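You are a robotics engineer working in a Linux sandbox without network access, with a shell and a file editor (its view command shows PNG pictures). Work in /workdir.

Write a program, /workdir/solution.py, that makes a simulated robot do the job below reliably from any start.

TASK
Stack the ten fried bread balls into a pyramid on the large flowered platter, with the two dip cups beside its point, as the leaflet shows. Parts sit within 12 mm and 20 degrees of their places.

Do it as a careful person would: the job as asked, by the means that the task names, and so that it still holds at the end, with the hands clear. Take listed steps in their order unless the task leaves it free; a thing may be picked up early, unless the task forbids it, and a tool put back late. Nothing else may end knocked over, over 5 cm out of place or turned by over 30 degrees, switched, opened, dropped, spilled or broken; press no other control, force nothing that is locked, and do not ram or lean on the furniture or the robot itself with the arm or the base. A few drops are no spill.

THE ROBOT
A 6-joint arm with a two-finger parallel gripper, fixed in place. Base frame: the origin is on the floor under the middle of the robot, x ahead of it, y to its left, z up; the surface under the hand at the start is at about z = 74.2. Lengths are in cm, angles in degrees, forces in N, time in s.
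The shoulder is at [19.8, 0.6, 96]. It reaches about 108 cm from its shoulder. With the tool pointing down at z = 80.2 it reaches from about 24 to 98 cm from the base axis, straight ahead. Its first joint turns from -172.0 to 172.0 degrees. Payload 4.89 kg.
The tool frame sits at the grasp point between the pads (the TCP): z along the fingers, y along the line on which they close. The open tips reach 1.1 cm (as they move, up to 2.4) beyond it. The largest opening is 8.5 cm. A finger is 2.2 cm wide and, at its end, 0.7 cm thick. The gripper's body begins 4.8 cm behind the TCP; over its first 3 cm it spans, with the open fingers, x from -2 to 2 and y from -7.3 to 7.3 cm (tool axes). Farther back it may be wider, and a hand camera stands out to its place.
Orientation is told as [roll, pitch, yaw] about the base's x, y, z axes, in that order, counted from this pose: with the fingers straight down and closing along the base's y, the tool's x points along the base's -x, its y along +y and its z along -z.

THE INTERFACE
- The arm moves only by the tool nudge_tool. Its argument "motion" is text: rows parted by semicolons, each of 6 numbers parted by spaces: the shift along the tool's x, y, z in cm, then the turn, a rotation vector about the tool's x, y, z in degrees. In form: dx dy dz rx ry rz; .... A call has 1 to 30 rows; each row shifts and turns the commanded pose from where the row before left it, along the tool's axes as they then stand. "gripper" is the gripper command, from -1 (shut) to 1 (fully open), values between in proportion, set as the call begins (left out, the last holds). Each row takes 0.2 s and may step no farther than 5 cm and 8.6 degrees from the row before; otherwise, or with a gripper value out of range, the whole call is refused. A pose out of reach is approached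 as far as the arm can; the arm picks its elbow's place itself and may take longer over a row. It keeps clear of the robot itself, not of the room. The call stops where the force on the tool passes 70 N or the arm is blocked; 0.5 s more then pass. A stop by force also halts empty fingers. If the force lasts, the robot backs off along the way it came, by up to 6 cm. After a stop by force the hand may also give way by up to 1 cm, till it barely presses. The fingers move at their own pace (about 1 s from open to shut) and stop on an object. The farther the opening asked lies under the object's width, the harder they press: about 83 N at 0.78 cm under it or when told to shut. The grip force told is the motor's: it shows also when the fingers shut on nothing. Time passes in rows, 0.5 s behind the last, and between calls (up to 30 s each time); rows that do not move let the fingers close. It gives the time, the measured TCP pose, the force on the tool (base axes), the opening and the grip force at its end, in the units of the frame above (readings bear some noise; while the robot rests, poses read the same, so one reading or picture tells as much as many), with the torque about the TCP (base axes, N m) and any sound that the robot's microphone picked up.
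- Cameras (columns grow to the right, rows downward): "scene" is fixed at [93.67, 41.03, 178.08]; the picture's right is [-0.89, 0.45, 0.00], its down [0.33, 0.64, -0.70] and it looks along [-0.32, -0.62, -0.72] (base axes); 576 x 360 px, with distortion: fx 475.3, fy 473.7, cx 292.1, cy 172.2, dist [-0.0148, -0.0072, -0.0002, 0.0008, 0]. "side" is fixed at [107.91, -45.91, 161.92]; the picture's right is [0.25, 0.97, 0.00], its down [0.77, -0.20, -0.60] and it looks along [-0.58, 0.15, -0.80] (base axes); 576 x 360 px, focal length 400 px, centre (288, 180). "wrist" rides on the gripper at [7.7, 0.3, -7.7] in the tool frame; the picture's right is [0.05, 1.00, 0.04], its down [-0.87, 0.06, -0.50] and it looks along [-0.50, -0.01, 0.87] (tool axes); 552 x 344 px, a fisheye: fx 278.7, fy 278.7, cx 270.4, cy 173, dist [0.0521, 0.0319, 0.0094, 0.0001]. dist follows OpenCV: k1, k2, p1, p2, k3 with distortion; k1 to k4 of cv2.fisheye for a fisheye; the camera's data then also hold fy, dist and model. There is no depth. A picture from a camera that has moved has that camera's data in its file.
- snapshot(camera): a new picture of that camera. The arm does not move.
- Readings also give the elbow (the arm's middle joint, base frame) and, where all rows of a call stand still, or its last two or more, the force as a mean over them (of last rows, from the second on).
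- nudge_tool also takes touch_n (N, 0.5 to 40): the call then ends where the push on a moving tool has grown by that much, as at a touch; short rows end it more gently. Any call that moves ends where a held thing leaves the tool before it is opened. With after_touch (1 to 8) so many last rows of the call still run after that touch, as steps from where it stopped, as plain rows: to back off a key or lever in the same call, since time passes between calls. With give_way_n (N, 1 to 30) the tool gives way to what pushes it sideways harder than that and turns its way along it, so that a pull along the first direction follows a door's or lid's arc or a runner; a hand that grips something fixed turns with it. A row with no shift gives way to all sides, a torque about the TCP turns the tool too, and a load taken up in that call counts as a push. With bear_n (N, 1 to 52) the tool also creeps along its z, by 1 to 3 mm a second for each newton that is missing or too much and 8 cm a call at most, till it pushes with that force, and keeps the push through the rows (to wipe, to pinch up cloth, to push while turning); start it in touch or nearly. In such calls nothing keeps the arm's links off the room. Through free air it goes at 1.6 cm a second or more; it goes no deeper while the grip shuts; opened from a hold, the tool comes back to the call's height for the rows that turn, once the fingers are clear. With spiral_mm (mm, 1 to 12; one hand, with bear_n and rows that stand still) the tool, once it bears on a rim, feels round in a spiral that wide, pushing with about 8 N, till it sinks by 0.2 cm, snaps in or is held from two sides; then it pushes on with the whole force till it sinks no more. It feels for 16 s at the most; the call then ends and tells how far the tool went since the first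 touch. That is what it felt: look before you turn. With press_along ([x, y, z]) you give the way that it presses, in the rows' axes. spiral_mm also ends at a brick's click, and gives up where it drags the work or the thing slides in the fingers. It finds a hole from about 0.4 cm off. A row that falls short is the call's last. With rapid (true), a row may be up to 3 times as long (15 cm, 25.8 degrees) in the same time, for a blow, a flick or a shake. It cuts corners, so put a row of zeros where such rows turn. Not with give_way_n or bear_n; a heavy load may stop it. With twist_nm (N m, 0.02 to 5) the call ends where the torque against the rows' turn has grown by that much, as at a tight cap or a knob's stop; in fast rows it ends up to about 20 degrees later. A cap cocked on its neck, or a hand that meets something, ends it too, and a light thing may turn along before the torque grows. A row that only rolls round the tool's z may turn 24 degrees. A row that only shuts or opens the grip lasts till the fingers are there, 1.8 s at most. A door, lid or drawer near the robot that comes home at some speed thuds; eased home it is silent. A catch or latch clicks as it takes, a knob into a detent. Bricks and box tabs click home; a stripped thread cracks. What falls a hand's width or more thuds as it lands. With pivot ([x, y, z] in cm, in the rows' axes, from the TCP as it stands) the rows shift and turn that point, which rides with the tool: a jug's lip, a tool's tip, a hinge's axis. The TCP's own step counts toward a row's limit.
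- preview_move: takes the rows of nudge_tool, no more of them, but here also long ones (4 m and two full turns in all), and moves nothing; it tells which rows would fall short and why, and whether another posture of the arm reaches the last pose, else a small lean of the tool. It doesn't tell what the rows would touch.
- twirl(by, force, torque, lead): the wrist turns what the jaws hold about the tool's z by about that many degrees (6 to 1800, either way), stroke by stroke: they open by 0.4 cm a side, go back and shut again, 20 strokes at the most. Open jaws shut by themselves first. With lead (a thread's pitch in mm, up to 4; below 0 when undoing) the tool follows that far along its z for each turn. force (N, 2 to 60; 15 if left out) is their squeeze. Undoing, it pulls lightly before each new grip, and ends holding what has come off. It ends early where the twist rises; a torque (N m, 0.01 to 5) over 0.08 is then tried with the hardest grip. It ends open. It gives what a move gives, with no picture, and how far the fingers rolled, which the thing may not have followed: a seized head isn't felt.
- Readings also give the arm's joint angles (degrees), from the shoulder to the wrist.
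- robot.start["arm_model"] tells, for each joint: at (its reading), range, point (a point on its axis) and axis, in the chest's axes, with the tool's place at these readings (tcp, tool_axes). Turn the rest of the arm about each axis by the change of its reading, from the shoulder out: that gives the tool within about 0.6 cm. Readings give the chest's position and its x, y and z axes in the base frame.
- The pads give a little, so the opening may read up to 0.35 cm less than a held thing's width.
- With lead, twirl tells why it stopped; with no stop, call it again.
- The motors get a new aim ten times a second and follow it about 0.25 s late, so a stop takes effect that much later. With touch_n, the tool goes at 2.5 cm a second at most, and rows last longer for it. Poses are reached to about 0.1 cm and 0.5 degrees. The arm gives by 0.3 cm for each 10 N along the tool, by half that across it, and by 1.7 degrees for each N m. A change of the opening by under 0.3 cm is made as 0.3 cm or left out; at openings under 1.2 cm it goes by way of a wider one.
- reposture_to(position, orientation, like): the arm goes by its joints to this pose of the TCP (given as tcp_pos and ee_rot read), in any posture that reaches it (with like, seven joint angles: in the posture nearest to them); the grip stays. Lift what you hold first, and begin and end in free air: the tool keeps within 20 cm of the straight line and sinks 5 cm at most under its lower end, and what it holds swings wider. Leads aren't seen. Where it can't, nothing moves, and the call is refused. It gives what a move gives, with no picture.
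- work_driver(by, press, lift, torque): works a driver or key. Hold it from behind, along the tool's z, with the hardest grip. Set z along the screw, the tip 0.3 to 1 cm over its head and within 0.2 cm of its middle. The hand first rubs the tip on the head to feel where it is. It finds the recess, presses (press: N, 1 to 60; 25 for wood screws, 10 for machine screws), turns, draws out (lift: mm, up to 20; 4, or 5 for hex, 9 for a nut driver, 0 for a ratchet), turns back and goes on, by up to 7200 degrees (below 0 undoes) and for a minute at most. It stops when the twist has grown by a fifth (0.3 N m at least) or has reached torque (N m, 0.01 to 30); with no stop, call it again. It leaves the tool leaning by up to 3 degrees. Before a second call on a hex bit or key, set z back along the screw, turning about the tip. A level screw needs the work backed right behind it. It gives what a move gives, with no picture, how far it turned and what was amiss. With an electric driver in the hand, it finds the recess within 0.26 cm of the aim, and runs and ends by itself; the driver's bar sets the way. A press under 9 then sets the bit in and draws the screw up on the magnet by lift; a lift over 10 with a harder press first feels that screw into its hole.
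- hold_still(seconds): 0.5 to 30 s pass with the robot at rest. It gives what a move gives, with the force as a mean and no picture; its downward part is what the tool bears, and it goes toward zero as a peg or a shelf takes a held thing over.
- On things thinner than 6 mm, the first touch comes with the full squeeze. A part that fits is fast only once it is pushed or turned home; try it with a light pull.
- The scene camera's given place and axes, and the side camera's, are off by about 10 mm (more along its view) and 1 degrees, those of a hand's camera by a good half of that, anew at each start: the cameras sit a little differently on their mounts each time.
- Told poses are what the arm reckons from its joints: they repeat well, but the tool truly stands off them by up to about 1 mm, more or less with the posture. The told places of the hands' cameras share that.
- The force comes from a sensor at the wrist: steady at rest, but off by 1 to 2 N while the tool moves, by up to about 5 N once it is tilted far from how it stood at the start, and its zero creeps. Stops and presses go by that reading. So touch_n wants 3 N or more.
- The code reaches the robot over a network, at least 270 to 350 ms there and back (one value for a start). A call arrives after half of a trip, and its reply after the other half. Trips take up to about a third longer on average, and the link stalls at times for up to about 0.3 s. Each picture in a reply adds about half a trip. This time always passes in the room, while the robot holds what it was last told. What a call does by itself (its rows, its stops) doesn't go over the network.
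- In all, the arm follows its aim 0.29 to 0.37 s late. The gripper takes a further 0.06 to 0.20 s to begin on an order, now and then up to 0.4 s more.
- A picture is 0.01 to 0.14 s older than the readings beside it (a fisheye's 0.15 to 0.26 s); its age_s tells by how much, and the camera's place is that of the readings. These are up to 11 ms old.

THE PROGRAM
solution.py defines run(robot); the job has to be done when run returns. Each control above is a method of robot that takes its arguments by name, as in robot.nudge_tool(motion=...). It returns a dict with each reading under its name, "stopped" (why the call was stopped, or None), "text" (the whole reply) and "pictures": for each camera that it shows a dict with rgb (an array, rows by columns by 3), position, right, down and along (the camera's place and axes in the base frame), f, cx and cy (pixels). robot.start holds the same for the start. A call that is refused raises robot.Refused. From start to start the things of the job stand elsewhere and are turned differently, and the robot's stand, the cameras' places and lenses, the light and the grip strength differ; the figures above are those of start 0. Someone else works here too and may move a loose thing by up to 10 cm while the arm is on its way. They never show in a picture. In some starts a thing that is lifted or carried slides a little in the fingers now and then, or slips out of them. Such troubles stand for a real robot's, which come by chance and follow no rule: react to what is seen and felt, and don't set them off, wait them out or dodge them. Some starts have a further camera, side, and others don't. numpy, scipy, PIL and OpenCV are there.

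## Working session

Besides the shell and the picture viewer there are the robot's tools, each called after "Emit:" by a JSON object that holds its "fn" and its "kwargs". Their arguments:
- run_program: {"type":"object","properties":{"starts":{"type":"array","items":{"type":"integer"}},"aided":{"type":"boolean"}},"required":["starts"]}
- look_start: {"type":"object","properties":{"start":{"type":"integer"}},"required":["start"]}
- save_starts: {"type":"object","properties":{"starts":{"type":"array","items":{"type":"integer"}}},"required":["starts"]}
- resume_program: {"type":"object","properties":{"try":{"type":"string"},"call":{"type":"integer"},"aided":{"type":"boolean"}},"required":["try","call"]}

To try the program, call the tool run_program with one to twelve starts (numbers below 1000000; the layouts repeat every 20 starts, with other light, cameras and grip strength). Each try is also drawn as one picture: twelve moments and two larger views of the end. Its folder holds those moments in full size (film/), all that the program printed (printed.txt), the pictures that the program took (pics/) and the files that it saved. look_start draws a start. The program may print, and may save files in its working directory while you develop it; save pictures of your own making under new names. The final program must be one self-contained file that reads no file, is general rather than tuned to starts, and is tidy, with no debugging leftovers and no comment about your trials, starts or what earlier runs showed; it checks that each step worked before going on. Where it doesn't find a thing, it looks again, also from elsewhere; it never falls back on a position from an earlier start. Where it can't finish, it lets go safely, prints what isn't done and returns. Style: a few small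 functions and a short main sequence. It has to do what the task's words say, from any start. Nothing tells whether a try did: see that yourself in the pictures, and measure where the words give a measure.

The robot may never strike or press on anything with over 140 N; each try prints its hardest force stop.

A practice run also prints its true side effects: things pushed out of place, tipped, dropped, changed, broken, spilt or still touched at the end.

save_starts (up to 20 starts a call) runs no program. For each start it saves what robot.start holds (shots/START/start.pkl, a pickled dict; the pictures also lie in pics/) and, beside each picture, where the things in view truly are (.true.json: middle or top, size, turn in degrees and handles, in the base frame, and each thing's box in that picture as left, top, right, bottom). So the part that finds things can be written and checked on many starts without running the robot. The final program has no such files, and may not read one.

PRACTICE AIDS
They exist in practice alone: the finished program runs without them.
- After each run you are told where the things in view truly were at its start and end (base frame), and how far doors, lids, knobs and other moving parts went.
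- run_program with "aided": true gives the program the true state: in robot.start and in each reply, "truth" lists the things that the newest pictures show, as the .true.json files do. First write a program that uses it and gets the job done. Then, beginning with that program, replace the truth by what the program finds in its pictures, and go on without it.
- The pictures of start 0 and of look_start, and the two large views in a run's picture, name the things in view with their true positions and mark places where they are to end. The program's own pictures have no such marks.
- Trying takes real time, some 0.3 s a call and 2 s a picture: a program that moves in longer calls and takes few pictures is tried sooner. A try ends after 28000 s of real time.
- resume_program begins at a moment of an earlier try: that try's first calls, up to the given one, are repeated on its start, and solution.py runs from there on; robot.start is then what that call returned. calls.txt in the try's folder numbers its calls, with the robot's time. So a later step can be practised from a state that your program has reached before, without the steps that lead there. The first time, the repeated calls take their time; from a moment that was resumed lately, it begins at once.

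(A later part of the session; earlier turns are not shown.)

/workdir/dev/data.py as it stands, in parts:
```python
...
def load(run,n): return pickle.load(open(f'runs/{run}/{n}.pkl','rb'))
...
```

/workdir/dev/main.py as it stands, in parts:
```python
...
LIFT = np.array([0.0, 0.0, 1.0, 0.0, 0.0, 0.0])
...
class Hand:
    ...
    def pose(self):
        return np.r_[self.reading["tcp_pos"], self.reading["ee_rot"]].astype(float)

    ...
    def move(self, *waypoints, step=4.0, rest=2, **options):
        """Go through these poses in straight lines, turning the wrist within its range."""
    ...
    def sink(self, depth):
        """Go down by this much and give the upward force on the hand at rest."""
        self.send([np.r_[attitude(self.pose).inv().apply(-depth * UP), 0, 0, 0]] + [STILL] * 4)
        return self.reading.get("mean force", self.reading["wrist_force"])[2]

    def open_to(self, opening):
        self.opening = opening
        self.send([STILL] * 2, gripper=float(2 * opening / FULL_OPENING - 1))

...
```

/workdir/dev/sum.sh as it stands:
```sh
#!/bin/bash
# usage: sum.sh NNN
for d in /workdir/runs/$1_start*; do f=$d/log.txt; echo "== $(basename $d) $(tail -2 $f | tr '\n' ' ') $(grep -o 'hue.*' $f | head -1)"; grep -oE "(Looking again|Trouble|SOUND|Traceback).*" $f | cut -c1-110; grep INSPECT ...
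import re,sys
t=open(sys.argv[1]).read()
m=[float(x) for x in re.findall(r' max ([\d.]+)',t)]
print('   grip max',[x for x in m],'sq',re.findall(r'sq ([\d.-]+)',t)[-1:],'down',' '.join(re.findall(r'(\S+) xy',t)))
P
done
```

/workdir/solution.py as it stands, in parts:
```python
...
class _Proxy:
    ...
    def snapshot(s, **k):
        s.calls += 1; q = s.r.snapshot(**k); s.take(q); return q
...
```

Emit:
{"fn": "run_program", "kwargs": {"starts": [42,43,44,46,48,49,53,54]}}

```text
start 42: the program ran to its end; ended at 1069 s after 571 calls; force stops 0; side effects: none; picture: runs/010_start42/film.png
truly, at the start (base frame, cm): fried bread ball middle [15.0, -61.5, 77.1], turned 31.0 degrees; fried bread ball middle [70.4, -31.6, 77.1], turned 20.0 degrees; fried bread ball middle [27.0, -62.6, 77.1], turned -23.0 degrees; fried bread ball middle [77.6, -29.4, 77.1], turned -161.0 degrees; fried bread ball middle [30.0, -56.1, 77.1], turned -36.0 degrees; fried bread ball middle [75.4, -22.7, 77.1], turned 15.0 degrees; fried bread ball middle [23.0, -52.0, 77.1], turned 141.0 degrees; fried bread ball middle [69.1, -17.8, 77.1], turned 176.0 degrees; fried bread ball middle [17.6, -54.5, 77.1], turned -150.0 degrees; fried bread ball middle [65.8, -26.6, 77.1], turned 101.0 degrees; tomato sauce cup middle [56.4, -15.9, 76.1], turned 178.0 degrees; mint chutney cup middle [20.3, -35.0, 76.1], turned 37.0 degrees; steel draining plate middle [21.7, -57.6, 75.2], turned 31.0 degrees; large flowered platter middle [45.6, -42.0, 75.5], turned -150.0 degrees
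truly, at the end (base frame, cm): fried bread ball middle [44.0, -48.6, 77.2], turned -41.0 degrees; fried bread ball middle [49.4, -43.9, 80.8], turned 64.0 degrees; fried bread ball middle [45.4, -46.3, 80.8], turned -96.0 degrees; fried bread ball middle [46.7, -44.0, 84.4], turned -175.0 degrees; fried bread ball middle [43.9, -44.0, 77.2], turned 17.0 degrees; fried bread ball middle [45.3, -41.7, 80.8], turned 2.0 degrees; fried bread ball middle [48.1, -46.2, 77.2], turned 95.0 degrees; fried bread ball middle [44.0, -39.2, 77.2], turned 162.0 degrees; fried bread ball middle [48.1, -41.6, 77.2], turned 137.0 degrees; fried bread ball middle [52.0, -44.0, 77.2], turned 149.0 degrees; tomato sauce cup middle [48.0, -33.8, 76.6], turned 114.0 degrees; mint chutney cup middle [37.2, -40.0, 76.6], turned 73.0 degrees; large flowered platter middle [45.6, -42.0, 75.5], turned -150.0 degrees; platter leaflet middle [70.0, -61.4, 88.8], turned -151.0 degrees; steel draining plate middle [21.7, -57.6, 75.2], turned 31.0 degrees

start 43: the program ran to its end; ended at 932 s after 494 calls; force stops 0; side effects: none; picture: runs/010_start43/film.png
truly, at the start (base frame, cm): fried bread ball middle [12.2, -57.4, 75.8], turned -59.0 degrees; fried bread ball middle [74.0, -22.2, 75.8], turned 161.0 degrees; fried bread ball middle [24.1, -59.2, 75.8], turned -10.0 degrees; fried bread ball middle [83.2, -20.4, 75.8], turned 162.0 degrees; fried bread ball middle [27.6, -51.5, 75.8], turned 134.0 degrees; fried bread ball middle [83.6, -12.8, 75.8], turned -14.0 degrees; fried bread ball middle [21.5, -45.8, 75.8], turned 159.0 degrees; fried bread ball middle [76.1, -13.5, 75.8], turned -108.0 degrees; fried bread ball middle [14.1, -47.8, 75.8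], turned -166.0 degrees; fried bread ball middle [69.9, -17.2, 75.8], turned 9.0 degrees; tomato sauce cup middle [35.5, -21.9, 74.7], turned 148.0 degrees; mint chutney cup middle [58.1, -8.3, 74.7], turned 107.0 degrees; steel draining plate middle [19.8, -53.8, 73.7], turned 24.0 degrees
truly, at the end (base frame, cm): fried bread ball middle [52.8, -42.7, 75.9], turned -103.0 degrees; fried bread ball middle [54.6, -35.2, 79.8], turned -123.0 degrees; fried bread ball middle [56.8, -33.5, 75.9], turned 66.0 degrees; fried bread ball middle [52.2, -36.9, 83.6], turned 177.0 degrees; fried bread ball middle [49.8, -38.7, 75.9], turned -150.0 degrees; fried bread ball middle [49.5, -35.7, 79.8], turned 3.0 degrees; fried bread ball middle [54.8, -38.1, 75.9], turned 175.0 degrees; fried bread ball middle [52.4, -39.8, 79.8], turned -149.0 degrees; fried bread ball middle [51.8, -34.0, 75.9], turned 150.0 degrees; fried bread ball middle [46.9, -34.6, 75.9], turned 12.0 degrees; tomato sauce cup middle [46.9, -27.3, 75.3], turned 122.0 degrees; mint chutney cup middle [41.6, -39.4, 75.3], turned 173.0 degrees; large flowered platter middle [50.0, -35.9, 74.1], turned -114.0 degrees; platter leaflet middle [67.3, -59.8, 87.0], turned -143.0 degrees

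start 44: the program ran to its end; ended at 1234 s after 631 calls; force stops 0; side effects: none; picture: runs/010_start44/film.png
truly, at the start (base frame, cm): fried bread ball middle [37.9, -44.2, 76.3], turned 83.0 degrees; fried bread ball middle [70.4, 12.8, 76.3], turned -130.0 degrees; fried bread ball middle [46.5, -43.0, 76.3], turned 60.0 degrees; fried bread ball middle [79.1, 14.5, 76.3], turned 69.0 degrees; fried bread ball middle [47.3, -36.8, 76.3], turned 38.0 degrees; fried bread ball middle [76.3, 22.8, 76.3], turned 50.0 degrees; fried bread ball middle [41.5, -32.0, 76.3], turned 140.0 degrees; fried bread ball middle [69.4, 21.2, 76.3], turned -136.0 degrees; fried bread ball middle [35.1, -38.1, 76.3], turned 108.0 degrees; fried bread ball middle [64.9, 15.8, 76.3], turned -93.0 degrees; tomato sauce cup middle [51.3, 11.0, 75.3], turned -134.0 degrees; mint chutney cup middle [27.1, -27.2, 75.3], turned -121.0 degrees; steel draining plate middle [72.0, 18.2, 74.4], turned 50.0 degrees
truly, at the end (base frame, cm): fried bread ball middle [55.9, -13.8, 76.4], turned 112.0 degrees; fried bread ball middle [57.5, -18.1, 76.6], turned 166.0 degrees; fried bread ball middle [70.7, 12.8, 76.3], turned 101.0 degrees; fried bread ball middle [61.2, -12.1, 79.9], turned 33.0 degrees; fried bread ball middle [57.1, -23.4, 76.7], turned -4.0 degrees; fried bread ball middle [56.5, -11.1, 80.2], turned 18.0 degrees; fried bread ball middle [60.9, -15.0, 76.4], turned 110.0 degrees; fried bread ball middle [63.9, -10.9, 76.4], turned -105.0 degrees; fried bread ball middle [59.2, -10.2, 76.4], turned 26.0 degrees; fried bread ball middle [54.4, -9.4, 76.4], turned -132.0 degrees; tomato sauce cup middle [51.3, 11.0, 75.3], turned -134.0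 degrees; mint chutney cup middle [27.1, -27.2, 75.3], turned -121.0 degrees; large flowered platter middle [57.0, -11.6, 74.6], turned -131.0 degrees; platter leaflet middle [84.3, -26.5, 87.9], turned -124.0 degrees; steel draining plate middle [43.2, -39.7, 74.4], turned 41.0 degrees

start 46: the program ran to its end; ended at 1100 s after 583 calls; force stops 0; side effects: fried ball broken; picture: runs/010_start46/film.png
truly, at the start (base frame, cm): fried bread ball middle [33.8, -58.0, 77.0], turned 98.0 degrees; fried bread ball middle [91.0, -14.2, 77.0], turned -56.0 degrees; fried bread ball middle [43.0, -56.7, 77.0], turned 47.0 degrees; fried bread ball middle [97.0, -11.0, 77.0], turned 26.0 degrees; fried bread ball middle [47.7, -50.5, 77.0], turned -111.0 degrees; fried bread ball middle [93.2, -2.5, 77.0], turned 159.0 degrees; fried bread ball middle [40.3, -44.2, 77.0], turned 81.0 degrees; fried bread ball middle [87.2, -3.6, 77.0], turned 43.0 degrees; fried bread ball middle [34.1, -47.3, 77.0], turned 33.0 degrees; fried bread ball middle [82.4, -8.6, 77.0], turned 150.0 degrees; tomato sauce cup middle [70.1, -4.0, 75.9], turned -11.0 degrees; mint chutney cup middle [48.4, -23.2, 75.9], turned 172.0 degrees; large flowered platter middle [67.4, -32.7, 75.3], turned -140.0 degrees
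truly, at the end (base frame, cm): fried bread ball middle [66.1, -35.0, 77.1], turned 135.0 degrees; fried bread ball middle [71.8, -34.0, 80.9], turned -27.0 degrees; fried bread ball middle [74.6, -33.6, 77.1], turned 85.0 degrees; fried bread ball middle [69.0, -34.5, 84.8], turned 2.0 degrees; fried bread ball middle [66.9, -39.9, 77.1], turned 166.0 degrees; fried bread ball middle [67.1, -32.4, 80.9], turned 134.0 degrees; fried bread ball middle [69.9, -31.9, 77.1], turned -1.0 degrees; fried bread ball middle [67.9, -37.2, 81.0], turned -99.0 degrees; fried bread ball middle [70.8, -36.8, 77.1], turned 6.0 degrees; fried bread ball middle [65.3, -30.2, 77.1], turned 102.0 degrees; tomato sauce cup middle [68.4, -23.7, 76.5], turned -84.0 degrees; mint chutney cup middle [58.2, -32.1, 76.5], turned -160.0 degrees; large flowered platter middle [67.4, -32.7, 75.3], turned -140.0 degrees; platter leaflet middle [85.3, -56.4, 88.5], turned -142.0 degrees

start 48: the program ran to its end; ended at 1918 s after 1008 calls; force stops 0; side effects: none; picture: runs/010_start48/film.png
truly, at the start (base frame, cm): fried bread ball middle [36.4, -53.1, 75.9], turned -56.0 degrees; fried bread ball middle [88.9, -25.5, 75.9], turned 103.0 degrees; fried bread ball middle [42.5, -54.7, 75.9], turned 10.0 degrees; fried bread ball middle [95.2, -21.7, 75.9], turned -17.0 degrees; fried bread ball middle [46.1, -45.1, 75.9], turned 74.0 degrees; fried bread ball middle [96.2, -15.6, 75.9], turned 173.0 degrees; fried bread ball middle [38.5, -42.1, 75.9], turned 74.0 degrees; fried bread ball middle [86.2, -13.9, 75.9], turned -147.0 degrees; fried bread ball middle [33.2, -48.3, 75.9], turned 84.0 degrees; fried bread ball middle [86.0, -20.1, 75.9],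 turned -1.0 degrees; tomato sauce cup middle [67.6, -5.0, 74.9], turned -160.0 degrees; mint chutney cup middle [31.2, -33.1, 74.9], turned -87.0 degrees; steel draining plate middle [40.2, -48.3, 74.0], turned 34.0 degrees; large flowered platter middle [60.0, -27.0, 74.2], turned -168.0 degrees
truly, at the end (base frame, cm): fried bread ball middle [56.6, -33.1, 76.1], turned -80.0 degrees; fried bread ball middle [63.1, -30.1, 79.7], turned 109.0 degrees; fried bread ball middle [65.6, -30.9, 76.0], turned 18.0 degrees; fried bread ball middle [60.6, -29.2, 83.4], turned -73.0 degrees; fried bread ball middle [57.9, -28.4, 76.0], turned 82.0 degrees; fried bread ball middle [59.9, -26.6, 79.7], turned 124.0 degrees; fried bread ball middle [61.1, -32.0, 76.0], turned 22.0 degrees; fried bread ball middle [59.4, -24.0, 76.0], turned -174.0 degrees; fried bread ball middle [62.6, -27.4, 76.0], turned 155.0 degrees; fried bread ball middle [58.6, -31.0, 79.6], turned 72.0 degrees; tomato sauce cup middle [62.7, -6.1, 74.9], turned -150.0 degrees; mint chutney cup middle [31.2, -33.1, 74.9], turned -87.0 degrees; large flowered platter middle [60.0, -27.0, 74.2], turned -168.0 degrees; steel draining plate middle [90.8, -18.7, 74.0], turned 34.0 degrees

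start 49: the program ran to its end; ended at 1827 s after 993 calls; force stops 0; side effects: none; picture: runs/010_start49/film.png
truly, at the start (base frame, cm): fried bread ball middle [32.8, -66.7, 77.2], turned 2.0 degrees; fried bread ball middle [83.5, -25.1, 77.2], turned -39.0 degrees; fried bread ball middle [43.4, -68.1, 77.2], turned -111.0 degrees; fried bread ball middle [93.4, -21.0, 77.2], turned -20.0 degrees; fried bread ball middle [41.5, -59.4, 77.2], turned 117.0 degrees; fried bread ball middle [90.5, -13.7, 77.2], turned -57.0 degrees; fried bread ball middle [38.1, -54.7, 77.2], turned -96.0 degrees; fried bread ball middle [84.5, -13.6, 77.2], turned 162.0 degrees; fried bread ball middle [28.6, -60.9, 77.2], turned -143.0 degrees; fried bread ball middle [77.3, -17.7, 77.2], turned 58.0 degrees; tomato sauce cup middle [30.8, -37.0, 76.1], turned 106.0 degrees; mint chutney cup middle [72.8, -9.3, 76.1], turned 141.0 degrees; steel draining plate middle [86.4, -18.9, 75.4], turned 32.0 degrees
truly, at the end (base frame, cm): fried bread ball middle [54.0, -47.7, 77.5], turned -82.0 degrees; fried bread ball middle [64.2, -40.2, 77.3], turned 179.0 degrees; fried bread ball middle [59.4, -40.6, 77.3], turned -144.0 degrees; fried bread ball middle [56.2, -43.5, 77.3], turned -122.0 degrees; fried bread ball middle [55.3, -39.0, 77.3], turned 157.0 degrees; fried bread ball middle [77.3, -17.6, 77.2], turned -100.0 degrees; fried bread ball middle [61.4, -45.4, 77.3], turned -133.0 degrees; fried bread ball middle [57.5, -34.5, 77.3], turned 2.0 degrees; fried bread ball middle [61.8, -36.6, 77.3], turned 127.0 degrees; fried bread ball middle [68.5, -40.7, 77.4], turned 90.0 degrees; tomato sauce cup middle [30.8, -37.0, 76.1],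 turned 106.0 degrees; mint chutney cup middle [72.8, -9.3, 76.1], turned 141.0 degrees; large flowered platter middle [58.5, -37.8, 75.5], turned -155.0 degrees; steel draining plate middle [36.8, -62.1, 75.4], turned 35.0 degrees; platter leaflet middle [84.4, -53.3, 87.1], turned -154.0 degrees

start 53: the program ran to its end; ended at 876 s after 463 calls; force stops 0; side effects: none; picture: runs/010_start53/film.png
truly, at the start (base frame, cm): fried bread ball middle [37.9, -52.1, 77.5], turned 85.0 degrees; fried bread ball middle [77.4, 1.0, 77.5], turned -83.0 degrees; fried bread ball middle [45.1, -52.7, 77.5], turned -148.0 degrees; fried bread ball middle [82.5, 4.7, 77.5], turned 108.0 degrees; fried bread ball middle [48.6, -44.1, 77.5], turned -56.0 degrees; fried bread ball middle [77.1, 10.4, 77.5], turned -115.0 degrees; fried bread ball middle [42.9, -40.5, 77.5], turned -119.0 degrees; fried bread ball middle [71.0, 8.9, 77.5], turned -9.0 degrees; fried bread ball middle [35.7, -45.1, 77.5], turned -106.0 degrees; fried bread ball middle [69.3, 1.8, 77.5], turned -146.0 degrees; tomato sauce cup middle [34.7, -25.9, 76.4], turned -124.0 degrees; mint chutney cup middle [53.9, 2.2, 76.4], turned 147.0 degrees; steel draining plate middle [41.9, -47.2, 75.4], turned 41.0 degrees; large flowered platter middle [62.0, -17.7, 75.8], turned -131.0 degrees
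truly, at the end (base frame, cm): fried bread ball middle [61.1, -20.3, 77.6], turned 121.0 degrees; fried bread ball middle [66.6, -18.3, 81.5], turned -63.0 degrees; fried bread ball middle [59.4, -15.4, 77.6], turned -172.0 degrees; fried bread ball middle [64.0, -19.2, 85.3], turned 81.0 degrees; fried bread ball middle [62.8, -24.9, 77.6], turned -139.0 degrees; fried bread ball middle [61.7, -17.5, 81.4], turned -139.0 degrees; fried bread ball middle [64.4, -16.4, 77.6], turned 158.0 degrees; fried bread ball middle [63.4, -22.1, 81.4], turned -90.0 degrees; fried bread ball middle [66.0, -21.1, 77.6], turned -131.0 degrees; fried bread ball middle [69.3, -17.4, 77.6], turned -85.0 degrees; tomato sauce cup middle [61.7, -8.5, 76.9], turned 163.0 degrees; mint chutney cup middle [53.0, -18.5, 76.9], turned 174.0 degrees; large flowered platter middle [62.0, -17.7, 75.8], turned -131.0 degrees; platter leaflet middle [88.6, -37.9, 89.0], turned -136.0 degrees; steel draining plate middle [75.3, 6.3, 75.4], turned 60.0 degrees

start 54: the program ran to its end; ended at 926 s after 499 calls; force stops 0; side effects: none; picture: runs/010_start54/film.png
truly, at the start (base frame, cm): fried bread ball middle [48.7, -45.4, 75.5], turned -54.0 degrees; fried bread ball middle [87.0, -7.0, 75.5], turned -79.0 degrees; fried bread ball middle [54.8, -43.9, 75.5], turned 137.0 degrees; fried bread ball middle [94.0, -7.6, 75.5], turned 179.0 degrees; fried bread ball middle [55.0, -38.0, 75.5], turned -8.0 degrees; fried bread ball middle [95.8, 0.6, 75.5], turned 96.0 degrees; fried bread ball middle [46.6, -35.3, 75.5], turned 129.0 degrees; fried bread ball middle [89.2, 5.4, 75.5], turned -165.0 degrees; fried bread ball middle [42.4, -41.1, 75.5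], turned 100.0 degrees; fried bread ball middle [84.5, -0.7, 75.5], turned 176.0 degrees; tomato sauce cup middle [46.4, -23.5, 74.5], turned 107.0 degrees; mint chutney cup middle [72.0, 3.6, 74.5], turned -116.0 degrees; steel draining plate middle [49.1, -42.1, 73.7], turned 64.0 degrees
truly, at the end (base frame, cm): fried bread ball middle [74.3, -29.0, 75.7], turned -132.0 degrees; fried bread ball middle [74.7, -26.3, 79.3], turned -157.0 degrees; fried bread ball middle [80.1, -21.7, 75.7], turned 178.0 degrees; fried bread ball middle [72.9, -22.1, 79.3], turned 159.0 degrees; fried bread ball middle [72.6, -24.8, 75.7], turned 70.0 degrees; fried bread ball middle [75.1, -23.6, 82.8], turned 82.0 degrees; fried bread ball middle [77.2, -25.3, 75.7], turned 99.0 degrees; fried bread ball middle [77.6, -22.7, 79.2], turned -124.0 degrees; fried bread ball middle [75.4, -21.0, 75.7], turned 22.0 degrees; fried bread ball middle [70.8, -20.5, 75.7], turned 158.0 degrees; tomato sauce cup middle [72.3, -14.0, 75.0], turned 38.0 degrees; mint chutney cup middle [64.9, -23.8, 75.0], turned -85.0 degrees; large flowered platter middle [73.3, -22.4, 73.9], turned -127.0 degrees; platter leaflet middle [94.7, -45.5, 85.9], turned -125.0 degrees; steel draining plate middle [89.9, -1.7, 73.7], turned 24.0 degrees; steel draining plate middle [49.1, -42.1, 73.7], turned 64.0 degrees
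```

```bash
cd /workdir; dev/sum.sh 010
```

```text
== 010_start42 The pyramid and both cups are in place. END calls 571 cpu 33  hue [0.39 0.72]
Looking again: the ball has slid in the fingers
Looking again: the fingers missed the red cup
   grip max [2.0, 2.2, 10.8, 7.1, 1.7, 3.5, 3.3, 2.4, 3.7, 3.9, 3.0, 0.2, 32.6, 32.5] sq ['0.17'] down 0.24:1.4 0.09:3.1 0.09:1.1 0.18:3.2 0.10:2.9 0.13:2.9 0.13:1.4 0.13:-0.2 0.16:-0.0 0.22:1.5 0.14:0.0 0.04:1.2 0.10:3.3
== 010_start43 The pyramid and both cups are in place. END calls 494 cpu 16  hue [0.36 0.74]
Looking again: the red cup is not where it was
   grip max [3.0, 1.8, 2.5, 6.5, 2.7, 3.4, 2.3, 4.9, 2.4, 4.9, 20.2, 20.2] sq ['0.25'] down 0.21:2.3 0.08:2.1 0.13:3.1 0.16:3.9 0.18:3.3 0.27:4.8 0.18:0.1 0.25:1.1 0.19:0.2 0.13:-0.3 -0.01:3.0 -0.49:3.2
== 010_start44 Not done. Not in place: ball, ball, red cup, green cup END calls 631 cpu 41  hue [0.29 0.76]
Looking again: stopped in row 6: the force on the tool changed by as much as was asked; the commanded pose now
Looking again: stopped in row 6: the force on the tool changed by as much as was asked; the commanded pose now
Looking again: stopped in row 6: the force on the tool changed by as much as was asked; the commanded pose now
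Looking again: stopped in row 6: the force on the tool changed by as much as was asked; the commanded pose now
Looking again: stopped in row 5: the force on the tool changed by as much as was asked; the commanded pose now
Looking again: stopped in row 5: the force on the tool changed by as much as was asked; the commanded pose now
Looking again: stopped in row 6: the force on the tool changed by as much as was asked; the commanded pose now
Looking again: stopped in row 6: the force on the tool changed by as much as was asked; the commanded pose now
   grip max [1.8, 3.1, 2.5, 2.4, 4.0, 2.3, 2.6, 2.9, 2.2, 3.6, 3.7] sq ['0.33'] down 0.05:1.2 -0.11:1.0 0.15:1.9 0.10:1.5 0.07:2.3 0.04:1.7 0.18:-0.1 0.18:0.5 0.10:1.0 0.17:0.3 0.00:2.4
== 010_start46 The pyramid and both cups are in place. END calls 583 cpu 20  hue [0.33 0.87]
Looking again: the ball has slid in the fingers
   grip max [1.7, 1.9, 2.1, 2.5, 2.2, 2.8, 2.7, 2.9, 3.4, 2.0, 5.1, 4.0, 18.0, 20.4] sq ['0.65'] down 0.07:3.0 0.19:2.7 0.17:1.9 0.23:2.2 0.03:2.7 0.21:3.2 0.52:3.1 0.15:0.1 0.14:1.0 0.09:0.7 0.10:3.4 0.08:1.2 0.06:4.0 0.06:3.3
== 010_start48 Not done. Not in place: red cup, green cup END calls 1008 cpu 46  hue [0.29 0.37]
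Looking again: the ball has slid in the fingers
Looking again: stopped in row 4: the held thing left the tool; the commanded pose is now the measured one
Looking again: the platter has moved
Looking again: the platter has moved
Looking again: the platter has moved
Looking again: the platter has moved
Looking again: the platter has moved
Looking again: the platter has moved
Looking again: the fingers missed the red cup
Looking again: the platter has moved
Looking again: the platter has moved
   grip max [1.9, 2.5, 2.4, 1.8, 2.4, 3.2, 3.0, 3.0, 3.0, 1.8, 3.1, 3.1, 2.8, 21.7, 22.1, 22.0, 21.3, 16.3, 16.1, 0.1, 16.5, 16.3] sq ['0.32'] down 0.09:1.6 0.14:1.5 0.12:1.7 0.10:2.0 0.04:2.2 0.13:2.2 0.13:1.0 0.12:0.8 0.01:1.6 0.16:1.1 0.03:2.8 0.19:-0.1 0.09:3.6 0.01:4.2 0.02:2.9 -0.05:1.9 0.01:2.9 -0.00:1.9 0.02:2.7 0.07:1.8
== 010_start49 Not done. Not in place: ball, ball, ball, ball, ball, ball, ball, ball, ball, ball, red cup, green cup END calls 993 cpu 64  hue [0.36 0.55]
Looking again: the fingers missed the ball
Looking again: the fingers missed the ball
Looking again: the fingers missed the ball
Looking again: stopped in row 6: the force on the tool changed by as much as was asked; the commanded pose now
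Looking again: stopped in row 6: the force on the tool changed by as much as was asked; the commanded pose now
Looking again: stopped in row 7: the force on the tool changed by as much as was asked; the commanded pose now
   grip max [2.2, 5.4, 2.2, 2.5, 2.6, 3.9, 0.1, 3.3, 2.9, 2.5, 2.8, 3.0, 2.9, 2.3, 2.5, 3.2, 2.3, 0.2, 3.2, 3.4, 0.2, 2.9, 2.9, 2.7] sq ['0.33'] down 0.12:2.9 0.16:3.5 0.08:2.3 0.11:2.6 0.11:2.9 0.20:3.1 0.19:-0.2 0.18:0.0 0.14:-0.7 0.05:2.5 0.13:0.1 0.35:2.9 0.06:3.0 0.02:2.0 0.16:0.1 0.05:2.7 0.12:3.2 0.18:0.6 0.15:0.3 0.14:0.3 0.02:3.6
== 010_start53 The pyramid and both cups are in place. END calls 463 cpu 18  hue [0.47 0.52]
   grip max [1.6, 2.4, 2.9, 2.9, 2.8, 2.5, 2.6, 2.8, 1.9, 3.5, 17.2, 18.2] sq ['0.48'] down 0.17:2.3 0.21:3.3 0.22:3.1 0.23:4.1 0.14:3.1 0.19:2.4 0.12:0.4 0.19:-0.1 0.12:0.9 0.14:0.1 0.15:4.2 0.05:1.3
== 010_start54 The pyramid and both cups are in place. END calls 499 cpu 21  hue [0.41 0.4 ]
   grip max [2.3, 3.0, 2.6, 3.2, 18.7, 5.4, 1.7, 4.6, 3.8, 2.6, 2.6, 18.8, 19.2] sq ['0.22'] down 0.11:1.3 0.08:3.1 -0.03:1.5 0.13:2.2 0.07:2.0 0.15:1.9 0.12:1.1 0.19:-0.5 0.14:1.8 -0.01:3.1 0.14:-0.0 0.04:1.3 0.13:2.1
```

```bash
cd /workdir; cat > dev/lg.sh <<'E'
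#!/bin/bash
sed -E 's/err \[nan nan nan\]//g; s/inhand \[nan nan nan\] tilt None//; s/the force on the tool changed.*/TOUCH/; s/mount.*//; s/ +/ /g; s/look (ball|red cup|green cup) shift/L/g' /workdir/runs/$1/log.txt | tr '\n' ' ' | sed 's/INSPECT call/\nI/g' | sed -n "$2"
E
chmod +x dev/lg.sh; echo 44; dev/lg.sh 010_start44 '8,15p'; echo; echo 49; dev/lg.sh 010_start49 '7,19p'
```

```text
44
I 255 t 496 filled 6 strays [] seen [0.14]  L [0.12 0.08] L [-0.14 0.04]   grip [(4.25, 2.4), (4.25, 1.8)] max 2.6 sq 0.36 pose [ 70.42 12.75 77.7 0.1 -0.2 -12.7 ] r 65.7  slid False   down 0.53:-0.1 0.44:-0.1 0.31:-0.4 0.18:-0.1 xy [ 0.01 -0. ] gf 1.9 
I 288 t 560 filled 7 strays [] seen [0.19]  L [0.16 0.11] L [-0.16 0.05]   grip [(4.27, 2.3), (4.27, 2.5)] max 2.9 sq 0.37 pose [ 69.41 21.25 77.73 -0.4 0. -12.5 ] r 66.9  slid False   down 0.53:0.1 0.42:0.3 0.28:0.3 0.18:0.5 xy [0.04 0.06] gf 1.6 
I 321 t 625 filled 8 strays [] seen [0.16]  L [0.15 0.1 ] L [-0.13 0.02]   grip [(4.27, 1.6), (4.27, 1.8)] max 2.2 sq 0.40 pose [ 76.29 22.77 77.64 -0.4 0.2 -12.8 ] r 73.9  slid False   down 0.45:0.1 0.33:0.2 0.21:0.4 0.10:1.0 xy [0.02 0. ] gf 2.0 
I 355 t 691 filled 9 strays [] seen [0.15]  L [0.21 0.13] L [-0.11 0. ]   grip [(4.2, 2.9), (4.2, 3.2)] max 3.6 sq 0.37 pose [ 79.1 14.5 77.77 0. -0.1 -12.5 ] r 74.5  slid False   down 0.50:-0.2 0.37:0.0 0.29:0.1 0.17:0.3 xy [ 0.05 -0.01] gf 2.7 
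I 389 t 756 filled 8 strays [[68.3, -9.6, 76.7], [57.3, -22.9, 76.6]] seen [0.17] Looking again: stopped in row 6: TOUCH SURVEY call 414 {'ball': 0, 'red cup': 1, 'green cup': 1} level 76.38  
I 418 t 815 filled 8 strays [[68.4, -9.5, 76.4], [57.4, -23.1, 76.5]] seen [0.29] Looking again: stopped in row 6: TOUCH SURVEY call 443 {'ball': 0, 'red cup': 1, 'green cup': 1} level 76.38  
I 447 t 870 filled 8 strays [[68.3, -9.6, 76.5], [57.3, -22.9, 76.5]] seen [0.15] Looking again: stopped in row 6: TOUCH SURVEY call 472 {'ball': 0, 'red cup': 1, 'green cup': 1} level 76.38  
I 476 t 927 filled 8 strays [[68.4, -9.7, 76.5], [57.3, -23.0, 76.3]] seen [0.25] Looking again: stopped in row 6: TOUCH SURVEY call 501 {'ball': 0, 'red cup': 1, 'green cup': 1} level 76.38  

49
I 224 t 414 filled 5 strays [] seen [0.26]  L [ 0.03 -0.15] L [-0.14 0.07]   grip [(3.93, 3.9), (3.93, 3.1)] max 3.9 sq 0.30 pose [ 43.46 -68.07 78.58 -0.1 -0.4 -35.8 ] r 77.7  slid False   down 0.31:0.1 0.20:0.2 0.20:3.0 0.20:3.1 xy [ 0.02 -0.02] gf 3.5 
I 259 t 479 filled 6 strays [[69.7, -32.3, 83.1]] seen [0.17]   grip [(4.08, 0.1), (4.08, 0.1), (4.0, 0.1), (4.0, 0.1), (3.88, 0.1), (3.88, 0.1), (3.67, 0.1), (3.67, 0.0), (3.6, 0.1), (3.6, 0.1)] max 0.1 sq 0.30 pose [ 69.71 -32.25 84.39 0.1 0. -36. ] r 71.4 Looking again: the fingers missed the ball SURVEY call 315 {'ball': 4, 'red cup': 1, 'green cup': 1} level 77.17  
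I 319 t 579 filled 6 strays [] seen [0.16]  L [0.18 0.03] L [-0.09 0.08]   grip [(4.0, 3.3), (4.0, 2.4)] max 3.3 sq 0.29 pose [ 84.39 -13.56 78.59 -0.2 0. -35.8 ] r 79.6  slid False   down 0.53:-0.2 0.42:-0.0 0.31:-0.3 0.19:-0.2 xy [0.08 0.06] gf 2.7 
I 352 t 642 filled 7 strays [] seen [0.17]  L [ 0.13 -0.01] L [-0.05 0.07]   grip [(4.32, 1.3), (3.96, 2.3)] max 2.9 sq 0.29 pose [ 83.43 -25.05 78.57 0. 0.4 -36.1 ] r 81.4  slid False   down 0.44:-0.1 0.44:-0.1 0.29:-0.3 0.18:0.0 xy [0. 0.02] gf 2.4 
I 385 t 702 filled 8 strays [] seen [0.12]  L [0.12 0.03] L [-0.03 0.06]   grip [(4.0, 2.2), (4.0, 2.5)] max 2.5 sq 0.30 pose [ 90.36 -13.59 78.51 -0.2 -0.1 -35.6 ] r 85.4  slid False   down 0.45:-0.6 0.31:-0.7 0.23:-1.0 0.14:-0.7 xy [0. 0.03] gf 1.7 
I 419 t 766 filled 9 strays [] seen [0.12]  L [0.16 0.01] L [0.02 0.09]   grip [(4.0, 2.8), (4.0, 2.6)] max 2.8 sq 0.30 pose [ 93.18 -20.92 78.54 0.3 -1.1 -35.9 ] r 89.7  down 0.18:-0.3 0.07:0.1 0.06:2.4 0.05:2.5 xy [ 0.02 -0.02] gf 3.1 
I 454 t 833 filled 9 strays [] seen [0.12]  L [ 0.02 -0.03] L [-0.01 0.09]   grip [(4.0, 2.5), (4.0, 3.0)] max 3.0 sq 0.30 pose [ 90.43 -13.59 78.55 -0.2 -0.5 -36.1 ] r 85.5  slid False   down 0.48:0.3 0.38:0.1 0.26:-0.0 0.13:0.1 xy [ 0.03 -0.03] gf 1.6 
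I 488 t 895 filled 7 strays [[57.8, -36.5, 80.0], [55.5, -29.3, 77.3], [57.0, -33.4, 77.1]] seen [0.31]   grip [(4.05, 2.6), (4.05, 2.9)] max 2.9 sq 0.30 pose [ 57.83 -36.58 81.4 -0.2 -0.3 -65.5 ] r 63.4  down 0.47:-0.1 0.36:-0.1 0.35:2.6 0.35:2.9 xy [ 0.02 -0.03] gf 2.2 
I 517 t 953 filled 7 strays [[55.4, -29.2, 77.3], [57.1, -33.3, 77.2]] seen [0.29]   grip [(4.0, 1.7), (4.0, 2.3)] max 2.3 sq 0.31 pose [ 55.38 -29.24 78.64 0.1 -0.2 -65.7 ] r 57.4  down 0.20:0.6 0.10:0.9 0.07:3.1 0.06:3.0 xy [-0.05 0.06] gf 1.6 
I 548 t 1014 filled 7 strays [[57.0, -33.3, 77.1]] seen [0.39]   grip [(4.05, 2.5), (4.05, 2.3)] max 2.5 sq 0.34 pose [ 56.99 -33.35 78.47 0. 0.4 -47.5 ] r 60.9  slid False   down 0.26:-0.2 0.10:-0.3 0.02:1.7 0.02:2.0 xy [ 0.03 -0. ] gf 2.1 
I 581 t 1074 filled 7 strays [[57.6, -42.4, 80.3]] seen [0.47]   grip [(3.96, 2.0), (3.96, 2.9)] max 3.2 sq 0.33 pose [ 57.59 -42.4 81.7 -0.4 -0.2 -113.8 ] r 66.8  slid False   down 0.51:0.4 0.37:0.4 0.27:0.1 0.16:0.1 xy [-0.02 0.04] gf 2.2 
I 612 t 1133 filled 6 strays [[57.4, -42.4, 80.2], [56.0, -45.0, 77.2]] seen [0.32]   grip [(4.05, 2.1), (4.0, 2.3)] max 2.3 sq 0.36 pose [ 57.44 -42.38 81.46 -0.3 -0.4 -113.4 ] r 66.6  down 0.17:-0.4 0.07:0.4 0.05:2.6 0.05:2.7 xy [-0.05 0.01] gf 2.5 
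I 643 t 1197 filled 6 strays [[69.6, -32.3, 83.3], [55.7, -45.2, 77.2]] seen [0.37]   grip [(4.05, 0.0), (4.05, 0.1), (3.93, 0.1), (3.93, 0.0), (3.84, 0.0), (3.84, 0.1), (3.72, 0.1), (3.72, 0.0), (3.52, 0.0), (3.52, 0.0)] max 0.2 sq 0.36 pose [ 69.56 -32.34 84.59 0.3 0.1 -36.1 ] r 71.3 Looking again: the fingers missed the ball SURVEY call 699 {'ball': 3, 'red cup': 1, 'green cup': 1} level 77.17  
```

```bash
cd /workdir; ls runs/010_start44/pics | grep png | tr '\n' ' ' | cut -c1-1500; echo; sed -n '366,392p' runs/010_start44/calls.txt | tr '\n' ';'
```

```text
000_scene.png 000_side.png 000_wrist.png 001_scene.png 003_wrist.png 006_wrist.png 008_wrist.png 011_wrist.png 013_wrist.png 016_wrist.png 018_wrist.png 021_wrist.png 023_wrist.png 026_wrist.png 028_wrist.png 031_wrist.png 033_wrist.png 036_wrist.png 039_wrist.png 041_wrist.png 044_wrist.png 046_wrist.png 067_wrist.png 069_wrist.png 093_wrist.png 095_wrist.png 098_wrist.png 100_wrist.png 112_wrist.png 114_wrist.png 138_wrist.png 140_wrist.png 143_wrist.png 145_wrist.png 156_wrist.png 159_wrist.png 178_wrist.png 180_wrist.png 182_wrist.png 185_wrist.png 196_wrist.png 198_wrist.png 217_wrist.png 219_wrist.png 221_wrist.png 223_wrist.png 234_wrist.png 237_wrist.png 256_wrist.png 258_wrist.png 261_wrist.png 263_wrist.png 273_wrist.png 276_wrist.png 295_wrist.png 297_wrist.png 299_wrist.png 301_wrist.png 312_wrist.png 314_wrist.png 330_wrist.png 332_wrist.png 334_wrist.png 337_wrist.png 347_wrist.png 349_wrist.png 365_wrist.png 367_wrist.png 369_wrist.png 372_wrist.png 382_wrist.png 384_wrist.png 401_wrist.png 403_wrist.png 405_wrist.png 408_wrist.png 418_wrist.png 420_wrist.png 437_wrist.png 439_wrist.png 446_scene.png 448_wrist.png 450_wrist.png 452_wrist.png 454_wrist.png 456_wrist.png 458_wrist.png 460_wrist.png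 462_wrist.png 464_wrist.png 467_wrist.png 469_wrist.png 476_scene.png 478_wrist.png 480_wrist.png 482_wrist.png 484_wrist.png 486_wrist.png 488_wrist.png 490_wrist.png 492_wrist.png 494_wrist.png 496_wrist.png 498_wrist.png 506_scene.png 508_wrist.png 510_wrist.png 512

366 713.5 s nudge_tool;367 714.7 s nudge_tool;368 715.9 s nudge_tool;369 716.3 s snapshot;370 722.3 s nudge_tool;371 722.6 s snapshot;372 724.7 s nudge_tool;373 726.3 s nudge_tool;374 728.3 s nudge_tool;375 730.3 s nudge_tool;376 732.3 s nudge_tool;377 734.3 s nudge_tool;378 736.3 s nudge_tool;379 738.4 s nudge_tool;380 740.4 s nudge_tool;381 742.5 s nudge_tool;382 744.5 s nudge_tool;383 746.3 s nudge_tool;384 748.3 s nudge_tool;385 750.3 s nudge_tool;386 753.1 s nudge_tool;387 753.5 s snapshot;388 755.8 s nudge_tool;389 756.2 s snapshot;390 760.8 s nudge_tool;391 762.7 s nudge_tool;392 765.6 s nudge_tool;
```

```bash
cd /workdir; cat > dev/pics.py <<'E'
import json,glob,numpy as np,cv2
from PIL import Image
def index(run):
    d=f'/workdir/runs/{run}'
    calls=[int(l.split()[0]) for l in open(d+'/calls.txt') if 'snapshot' in l]
    files=sorted([f for f in glob.glob(d+'/pics/*.png') if not f.split('/')[-1].startswith('000_')],key=lambda f:int(f.split('/')[-1].split('_')[0]))
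    return dict(zip(calls[-len(files):] if len(files)<len(calls) and 0 else calls,files))
def pic(run,call):
    I=index(run); c=max(k for k in I if k<=call); f=I[c]
    p=json.load(open(f[:-4]+'.json')); p['rgb']=np.array(Image.open(f).convert('RGB')); return p
def sheet(items,cols=3,out='/workdir/dev/z.jpg'):
    ims=[]
    for run,c in items:
        im=cv2.resize(pic(run,c)['rgb'],(552,344)); cv2.putText(im,f'{run[4:]} {c}',(4,16),0,.55,(255,255,0),2); ims.append(im)
    while len(ims)%cols: ims.append(ims[0]*0)
    Image.fromarray(np.vstack([np.hstack(ims[i:i+cols]) for i in range(0,len(ims),cols)])).save(out,quality=85)
E
python - <<'E'
import sys;sys.path.insert(0,'/workdir/dev')
from pics import *
print(pic('010_start44',355).keys())
sheet([('010_start44',c) for c in (355,371,389)]+[('010_start49',c) for c in (259,454,488)])
E
```

```text
dict_keys(['position', 'right', 'down', 'along', 'f', 'cx', 'cy', 'fy', 'dist', 'model', 'age_s', 'rgb'])
```

View /workdir/dev/z.jpg

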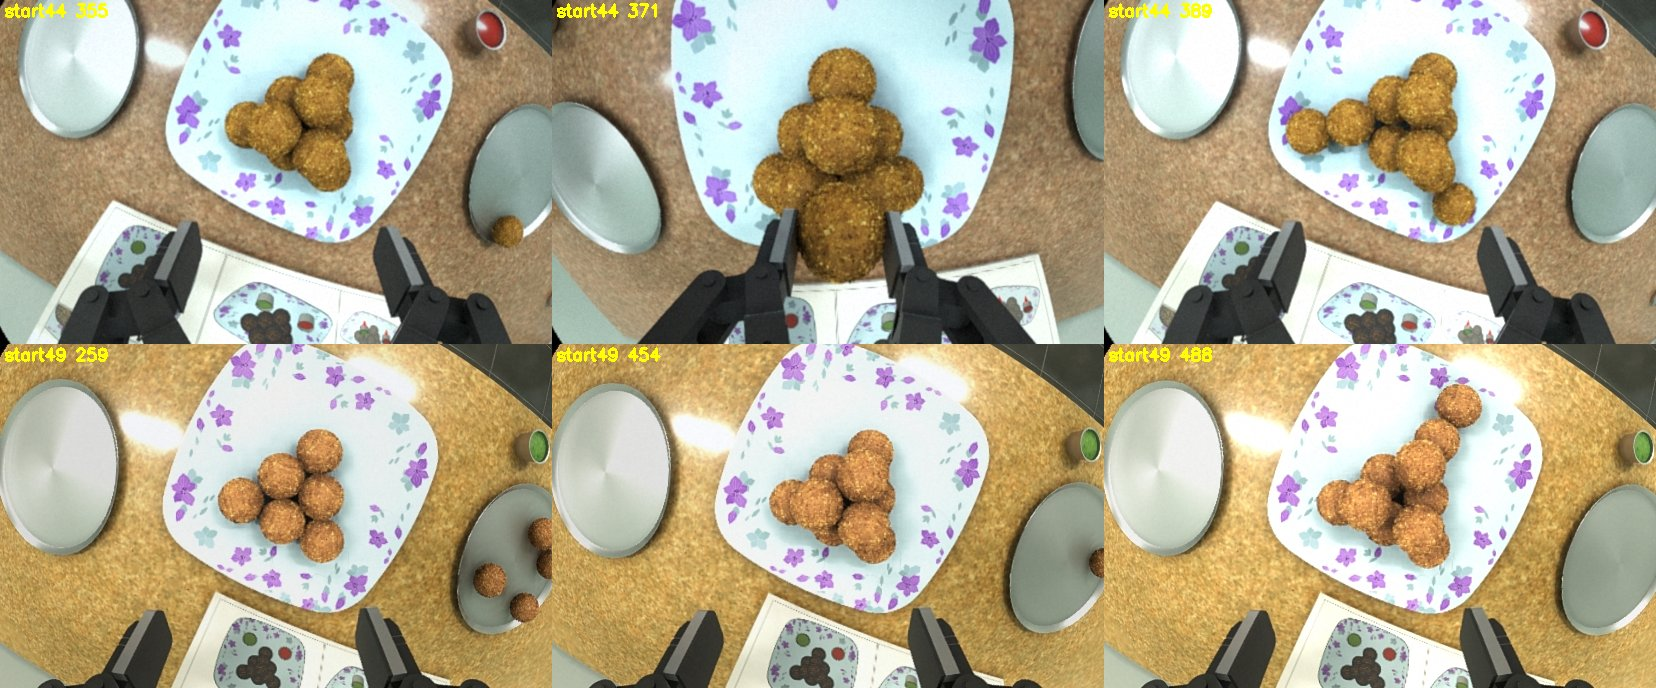

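```bash
cd /workdir; cat > dev/x1.py <<'E'

np.set_printoptions(precision=2, suppress=True, linewidth=200)
def T(robot):
    q=robot.snapshot(camera='scene')['truth']; q=q['things'] if isinstance(q,dict) else q
    return np.array([[*t['centre'],t['tilt']] for t in q if 'bread ball' in t['name']])
def show(robot,B0,tag):
    B=T(robot); print(tag,[(int(norm(B0[:,:3]-b[:3],axis=1).argmin()),(b-B0[norm(B0[:,:3]-b[:3],axis=1).argmin()]).round(1).tolist()) for b in B if norm(B0-b,axis=1).min()>.05])
def run(robot):
    h=Hand.__new__(Hand); h.robot=robot; h.reading=robot.start
    B0=T(robot); print(B0,h.pose,h.reading['grip_width'])
    h.open_to(4.85)
    for k in range(3): show(robot,B0,'open'); robot.hold_still(seconds=1+2*k)
    h.move(h.pose+5*LIFT,step=1.5,rest=1)
    for k in range(3): show(robot,B0,'up'); robot.hold_still(seconds=1+4*k)
E
cat dev/main.py dev/x1.py > solution.py
```

```text
(no output)
```

Emit:
{"fn": "resume_program", "kwargs": {"try": "010_start44", "call": 382, "aided": true}}

```text
start 44: the program ran to its end; ended at 781 s after 15 calls; force stops 0; side effects: none; picture: runs/011_start44/film.png
truly, at the start (base frame, cm): fried bread ball middle [37.9, -44.2, 76.3], turned 83.0 degrees; fried bread ball middle [70.4, 12.8, 76.3], turned -130.0 degrees; fried bread ball middle [46.5, -43.0, 76.3], turned 60.0 degrees; fried bread ball middle [79.1, 14.5, 76.3], turned 69.0 degrees; fried bread ball middle [47.3, -36.8, 76.3], turned 38.0 degrees; fried bread ball middle [76.3, 22.8, 76.3], turned 50.0 degrees; fried bread ball middle [41.5, -32.0, 76.3], turned 140.0 degrees; fried bread ball middle [69.4, 21.2, 76.3], turned -136.0 degrees; fried bread ball middle [35.1, -38.1, 76.3], turned 108.0 degrees;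 fried bread ball middle [64.9, 15.8, 76.3], turned -93.0 degrees; tomato sauce cup middle [51.3, 11.0, 75.3], turned -134.0 degrees; mint chutney cup middle [27.1, -27.2, 75.3], turned -121.0 degrees; steel draining plate middle [72.0, 18.2, 74.4], turned 50.0 degrees
truly, at the end (base frame, cm): fried bread ball middle [55.4, -14.0, 76.4], turned 106.0 degrees; fried bread ball middle [57.3, -18.3, 76.6], turned 172.0 degrees; fried bread ball middle [68.0, -9.7, 76.6], turned 86.0 degrees; fried bread ball middle [59.1, -13.3, 79.3], turned 48.0 degrees; fried bread ball middle [57.3, -23.0, 76.6], turned 2.0 degrees; fried bread ball middle [55.0, -9.4, 76.5], turned 53.0 degrees; fried bread ball middle [61.7, -15.9, 76.4], turned 108.0 degrees; fried bread ball middle [63.8, -11.8, 76.7], turned -94.0 degrees; fried bread ball middle [59.6, -9.5, 76.4], turned 17.0 degrees; fried bread ball middle [50.8, -6.2, 76.4], turned -126.0 degrees; tomato sauce cup middle [51.3, 11.0, 75.3], turned -134.0 degrees; mint chutney cup middle [27.1, -27.2, 75.3], turned -121.0 degrees; large flowered platter middle [57.0, -11.6, 74.6], turned -131.0 degrees; platter leaflet middle [84.3, -26.5, 87.9], turned -124.0 degrees; steel draining plate middle [43.2, -39.7, 74.4], turned 41.0 degrees; steel draining plate middle [72.0, 18.2, 74.4], turned 50.0 degrees
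[[ 56.1 -14.   76.4   0. ]
 [ 58.2 -15.9  80.1   5. ]
 [ 64.  -11.3  76.4   0. ]
 [ 58.9 -13.2  84.    0. ]
 [ 57.7 -18.6  76.4   0. ]
 [ 56.6 -11.2  80.2   5. ]
 [ 60.8 -15.   76.4   0. ]
 [ 61.4 -12.3  80.2   5. ]
 [ 59.3 -10.4  76.4   0. ]
 [ 54.6  -9.5  76.4   0. ]] [ 58.85 -13.14  85.43  -0.1    0.3  -41.3 ] 4.2
open [(0, [-0.7, 0.0, 0.0, 0.0]), (4, [-0.4, 0.3, 0.2, 71.0]), (2, [4.0, 1.6, 0.2, 10.0]), (7, [-2.3, -1.0, -0.9, -1.0]), (4, [-0.4, -4.4, 0.2, 11.0]), (9, [0.4, 0.1, 0.1, 85.0]), (6, [0.9, -0.9, 0.0, 0.0]), (2, [-0.2, -0.5, 0.3, 34.0]), (8, [0.3, 0.9, 0.0, 0.0]), (9, [-3.8, 3.3, 0.0, 0.0])]
open [(0, [-0.7, 0.0, 0.0, 0.0]), (4, [-0.4, 0.3, 0.2, 71.0]), (2, [4.0, 1.6, 0.2, 10.0]), (7, [-2.3, -1.0, -0.9, -1.0]), (4, [-0.4, -4.4, 0.2, 11.0]), (9, [0.4, 0.1, 0.1, 85.0]), (6, [0.9, -0.9, 0.0, 0.0]), (2, [-0.2, -0.5, 0.3, 34.0]), (8, [0.3, 0.9, 0.0, 0.0]), (9, [-3.8, 3.3, 0.0, 0.0])]
open [(0, [-0.7, 0.0, 0.0, 0.0]), (4, [-0.4, 0.3, 0.2, 71.0]), (2, [4.0, 1.6, 0.2, 10.0]), (7, [-2.3, -1.0, -0.9, -1.0]), (4, [-0.4, -4.4, 0.2, 11.0]), (9, [0.4, 0.1, 0.1, 85.0]), (6, [0.9, -0.9, 0.0, 0.0]), (2, [-0.2, -0.5, 0.3, 34.0]), (8, [0.3, 0.9, 0.0, 0.0]), (9, [-3.8, 3.3, 0.0, 0.0])]
up [(0, [-0.7, 0.0, 0.0, 0.0]), (4, [-0.4, 0.3, 0.2, 71.0]), (2, [4.0, 1.6, 0.2, 10.0]), (7, [-2.3, -1.0, -0.9, -1.0]), (4, [-0.4, -4.4, 0.2, 11.0]), (9, [0.4, 0.1, 0.1, 85.0]), (6, [0.9, -0.9, 0.0, 0.0]), (2, [-0.2, -0.5, 0.3, 34.0]), (8, [0.3, 0.9, 0.0, 0.0]), (9, [-3.8, 3.3, 0.0, 0.0])]
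up [(0, [-0.7, 0.0, 0.0, 0.0]), (4, [-0.4, 0.3, 0.2, 71.0]), (2, [4.0, 1.6, 0.2, 10.0]), (7, [-2.3, -1.0, -0.9, -1.0]), (4, [-0.4, -4.4, 0.2, 11.0]), (9, [0.4, 0.1, 0.1, 85.0]), (6, [0.9, -0.9, 0.0, 0.0]), (2, [-0.2, -0.5, 0.3, 34.0]), (8, [0.3, 0.9, 0.0, 0.0]), (9, [-3.8, 3.3, 0.0, 0.0])]
up [(0, [-0.7, 0.0, 0.0, 0.0]), (4, [-0.4, 0.3, 0.2, 71.0]), (2, [4.0, 1.6, 0.2, 10.0]), (7, [-2.3, -1.0, -0.9, -1.0]), (4, [-0.4, -4.4, 0.2, 11.0]), (9, [0.4, 0.1, 0.1, 85.0]), (6, [0.9, -0.9, 0.0, 0.0]), (2, [-0.2, -0.5, 0.3, 34.0]), (8, [0.3, 0.9, 0.0, 0.0]), (9, [-3.8, 3.3, 0.0, 0.0])]
```

```bash
cd /workdir; cat > dev/x1.py <<'E'

np.set_printoptions(precision=2, suppress=True, linewidth=200)
def T(robot):
    q=robot.snapshot(camera='scene')['truth']; q=q['things'] if isinstance(q,dict) else q
    global SZ; SZ=[(t['size'],t['foot_top_z']) for t in q if 'bread ball' in t['name'] or 'flowered' in t['name']]
    return np.array([[*t['centre'],t['tilt']] for t in q if 'bread ball' in t['name']])
def show(robot,B0,tag):
    B=T(robot); d=B-B0 if len(B)==len(B0) else B
    print(tag,'COLLAPSED' if np.abs(d[:,:3]).max()>1.5 else [(i,x.round(1).tolist()) for i,x in enumerate(d) if norm(x)>.05])
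def run(robot):
    h=Hand.__new__(Hand); h.robot=robot; h.reading=robot.start
    B0=T(robot); print(SZ[0],SZ[1],SZ[-1]); f0=h.sink(0)
    for k in range(3): f=h.sink(.05); show(robot,B0,'sink %.2f %.1f'%(h.pose[2],f-f0))
    h.open_to(4.5); show(robot,B0,'open %.2f'%h.reading['grip_width'])
    h.open_to(4.85); show(robot,B0,'open'); robot.hold_still(seconds=10); show(robot,B0,'wait')
E
cat dev/main.py dev/x1.py > solution.py
```

```text
(no output)
```

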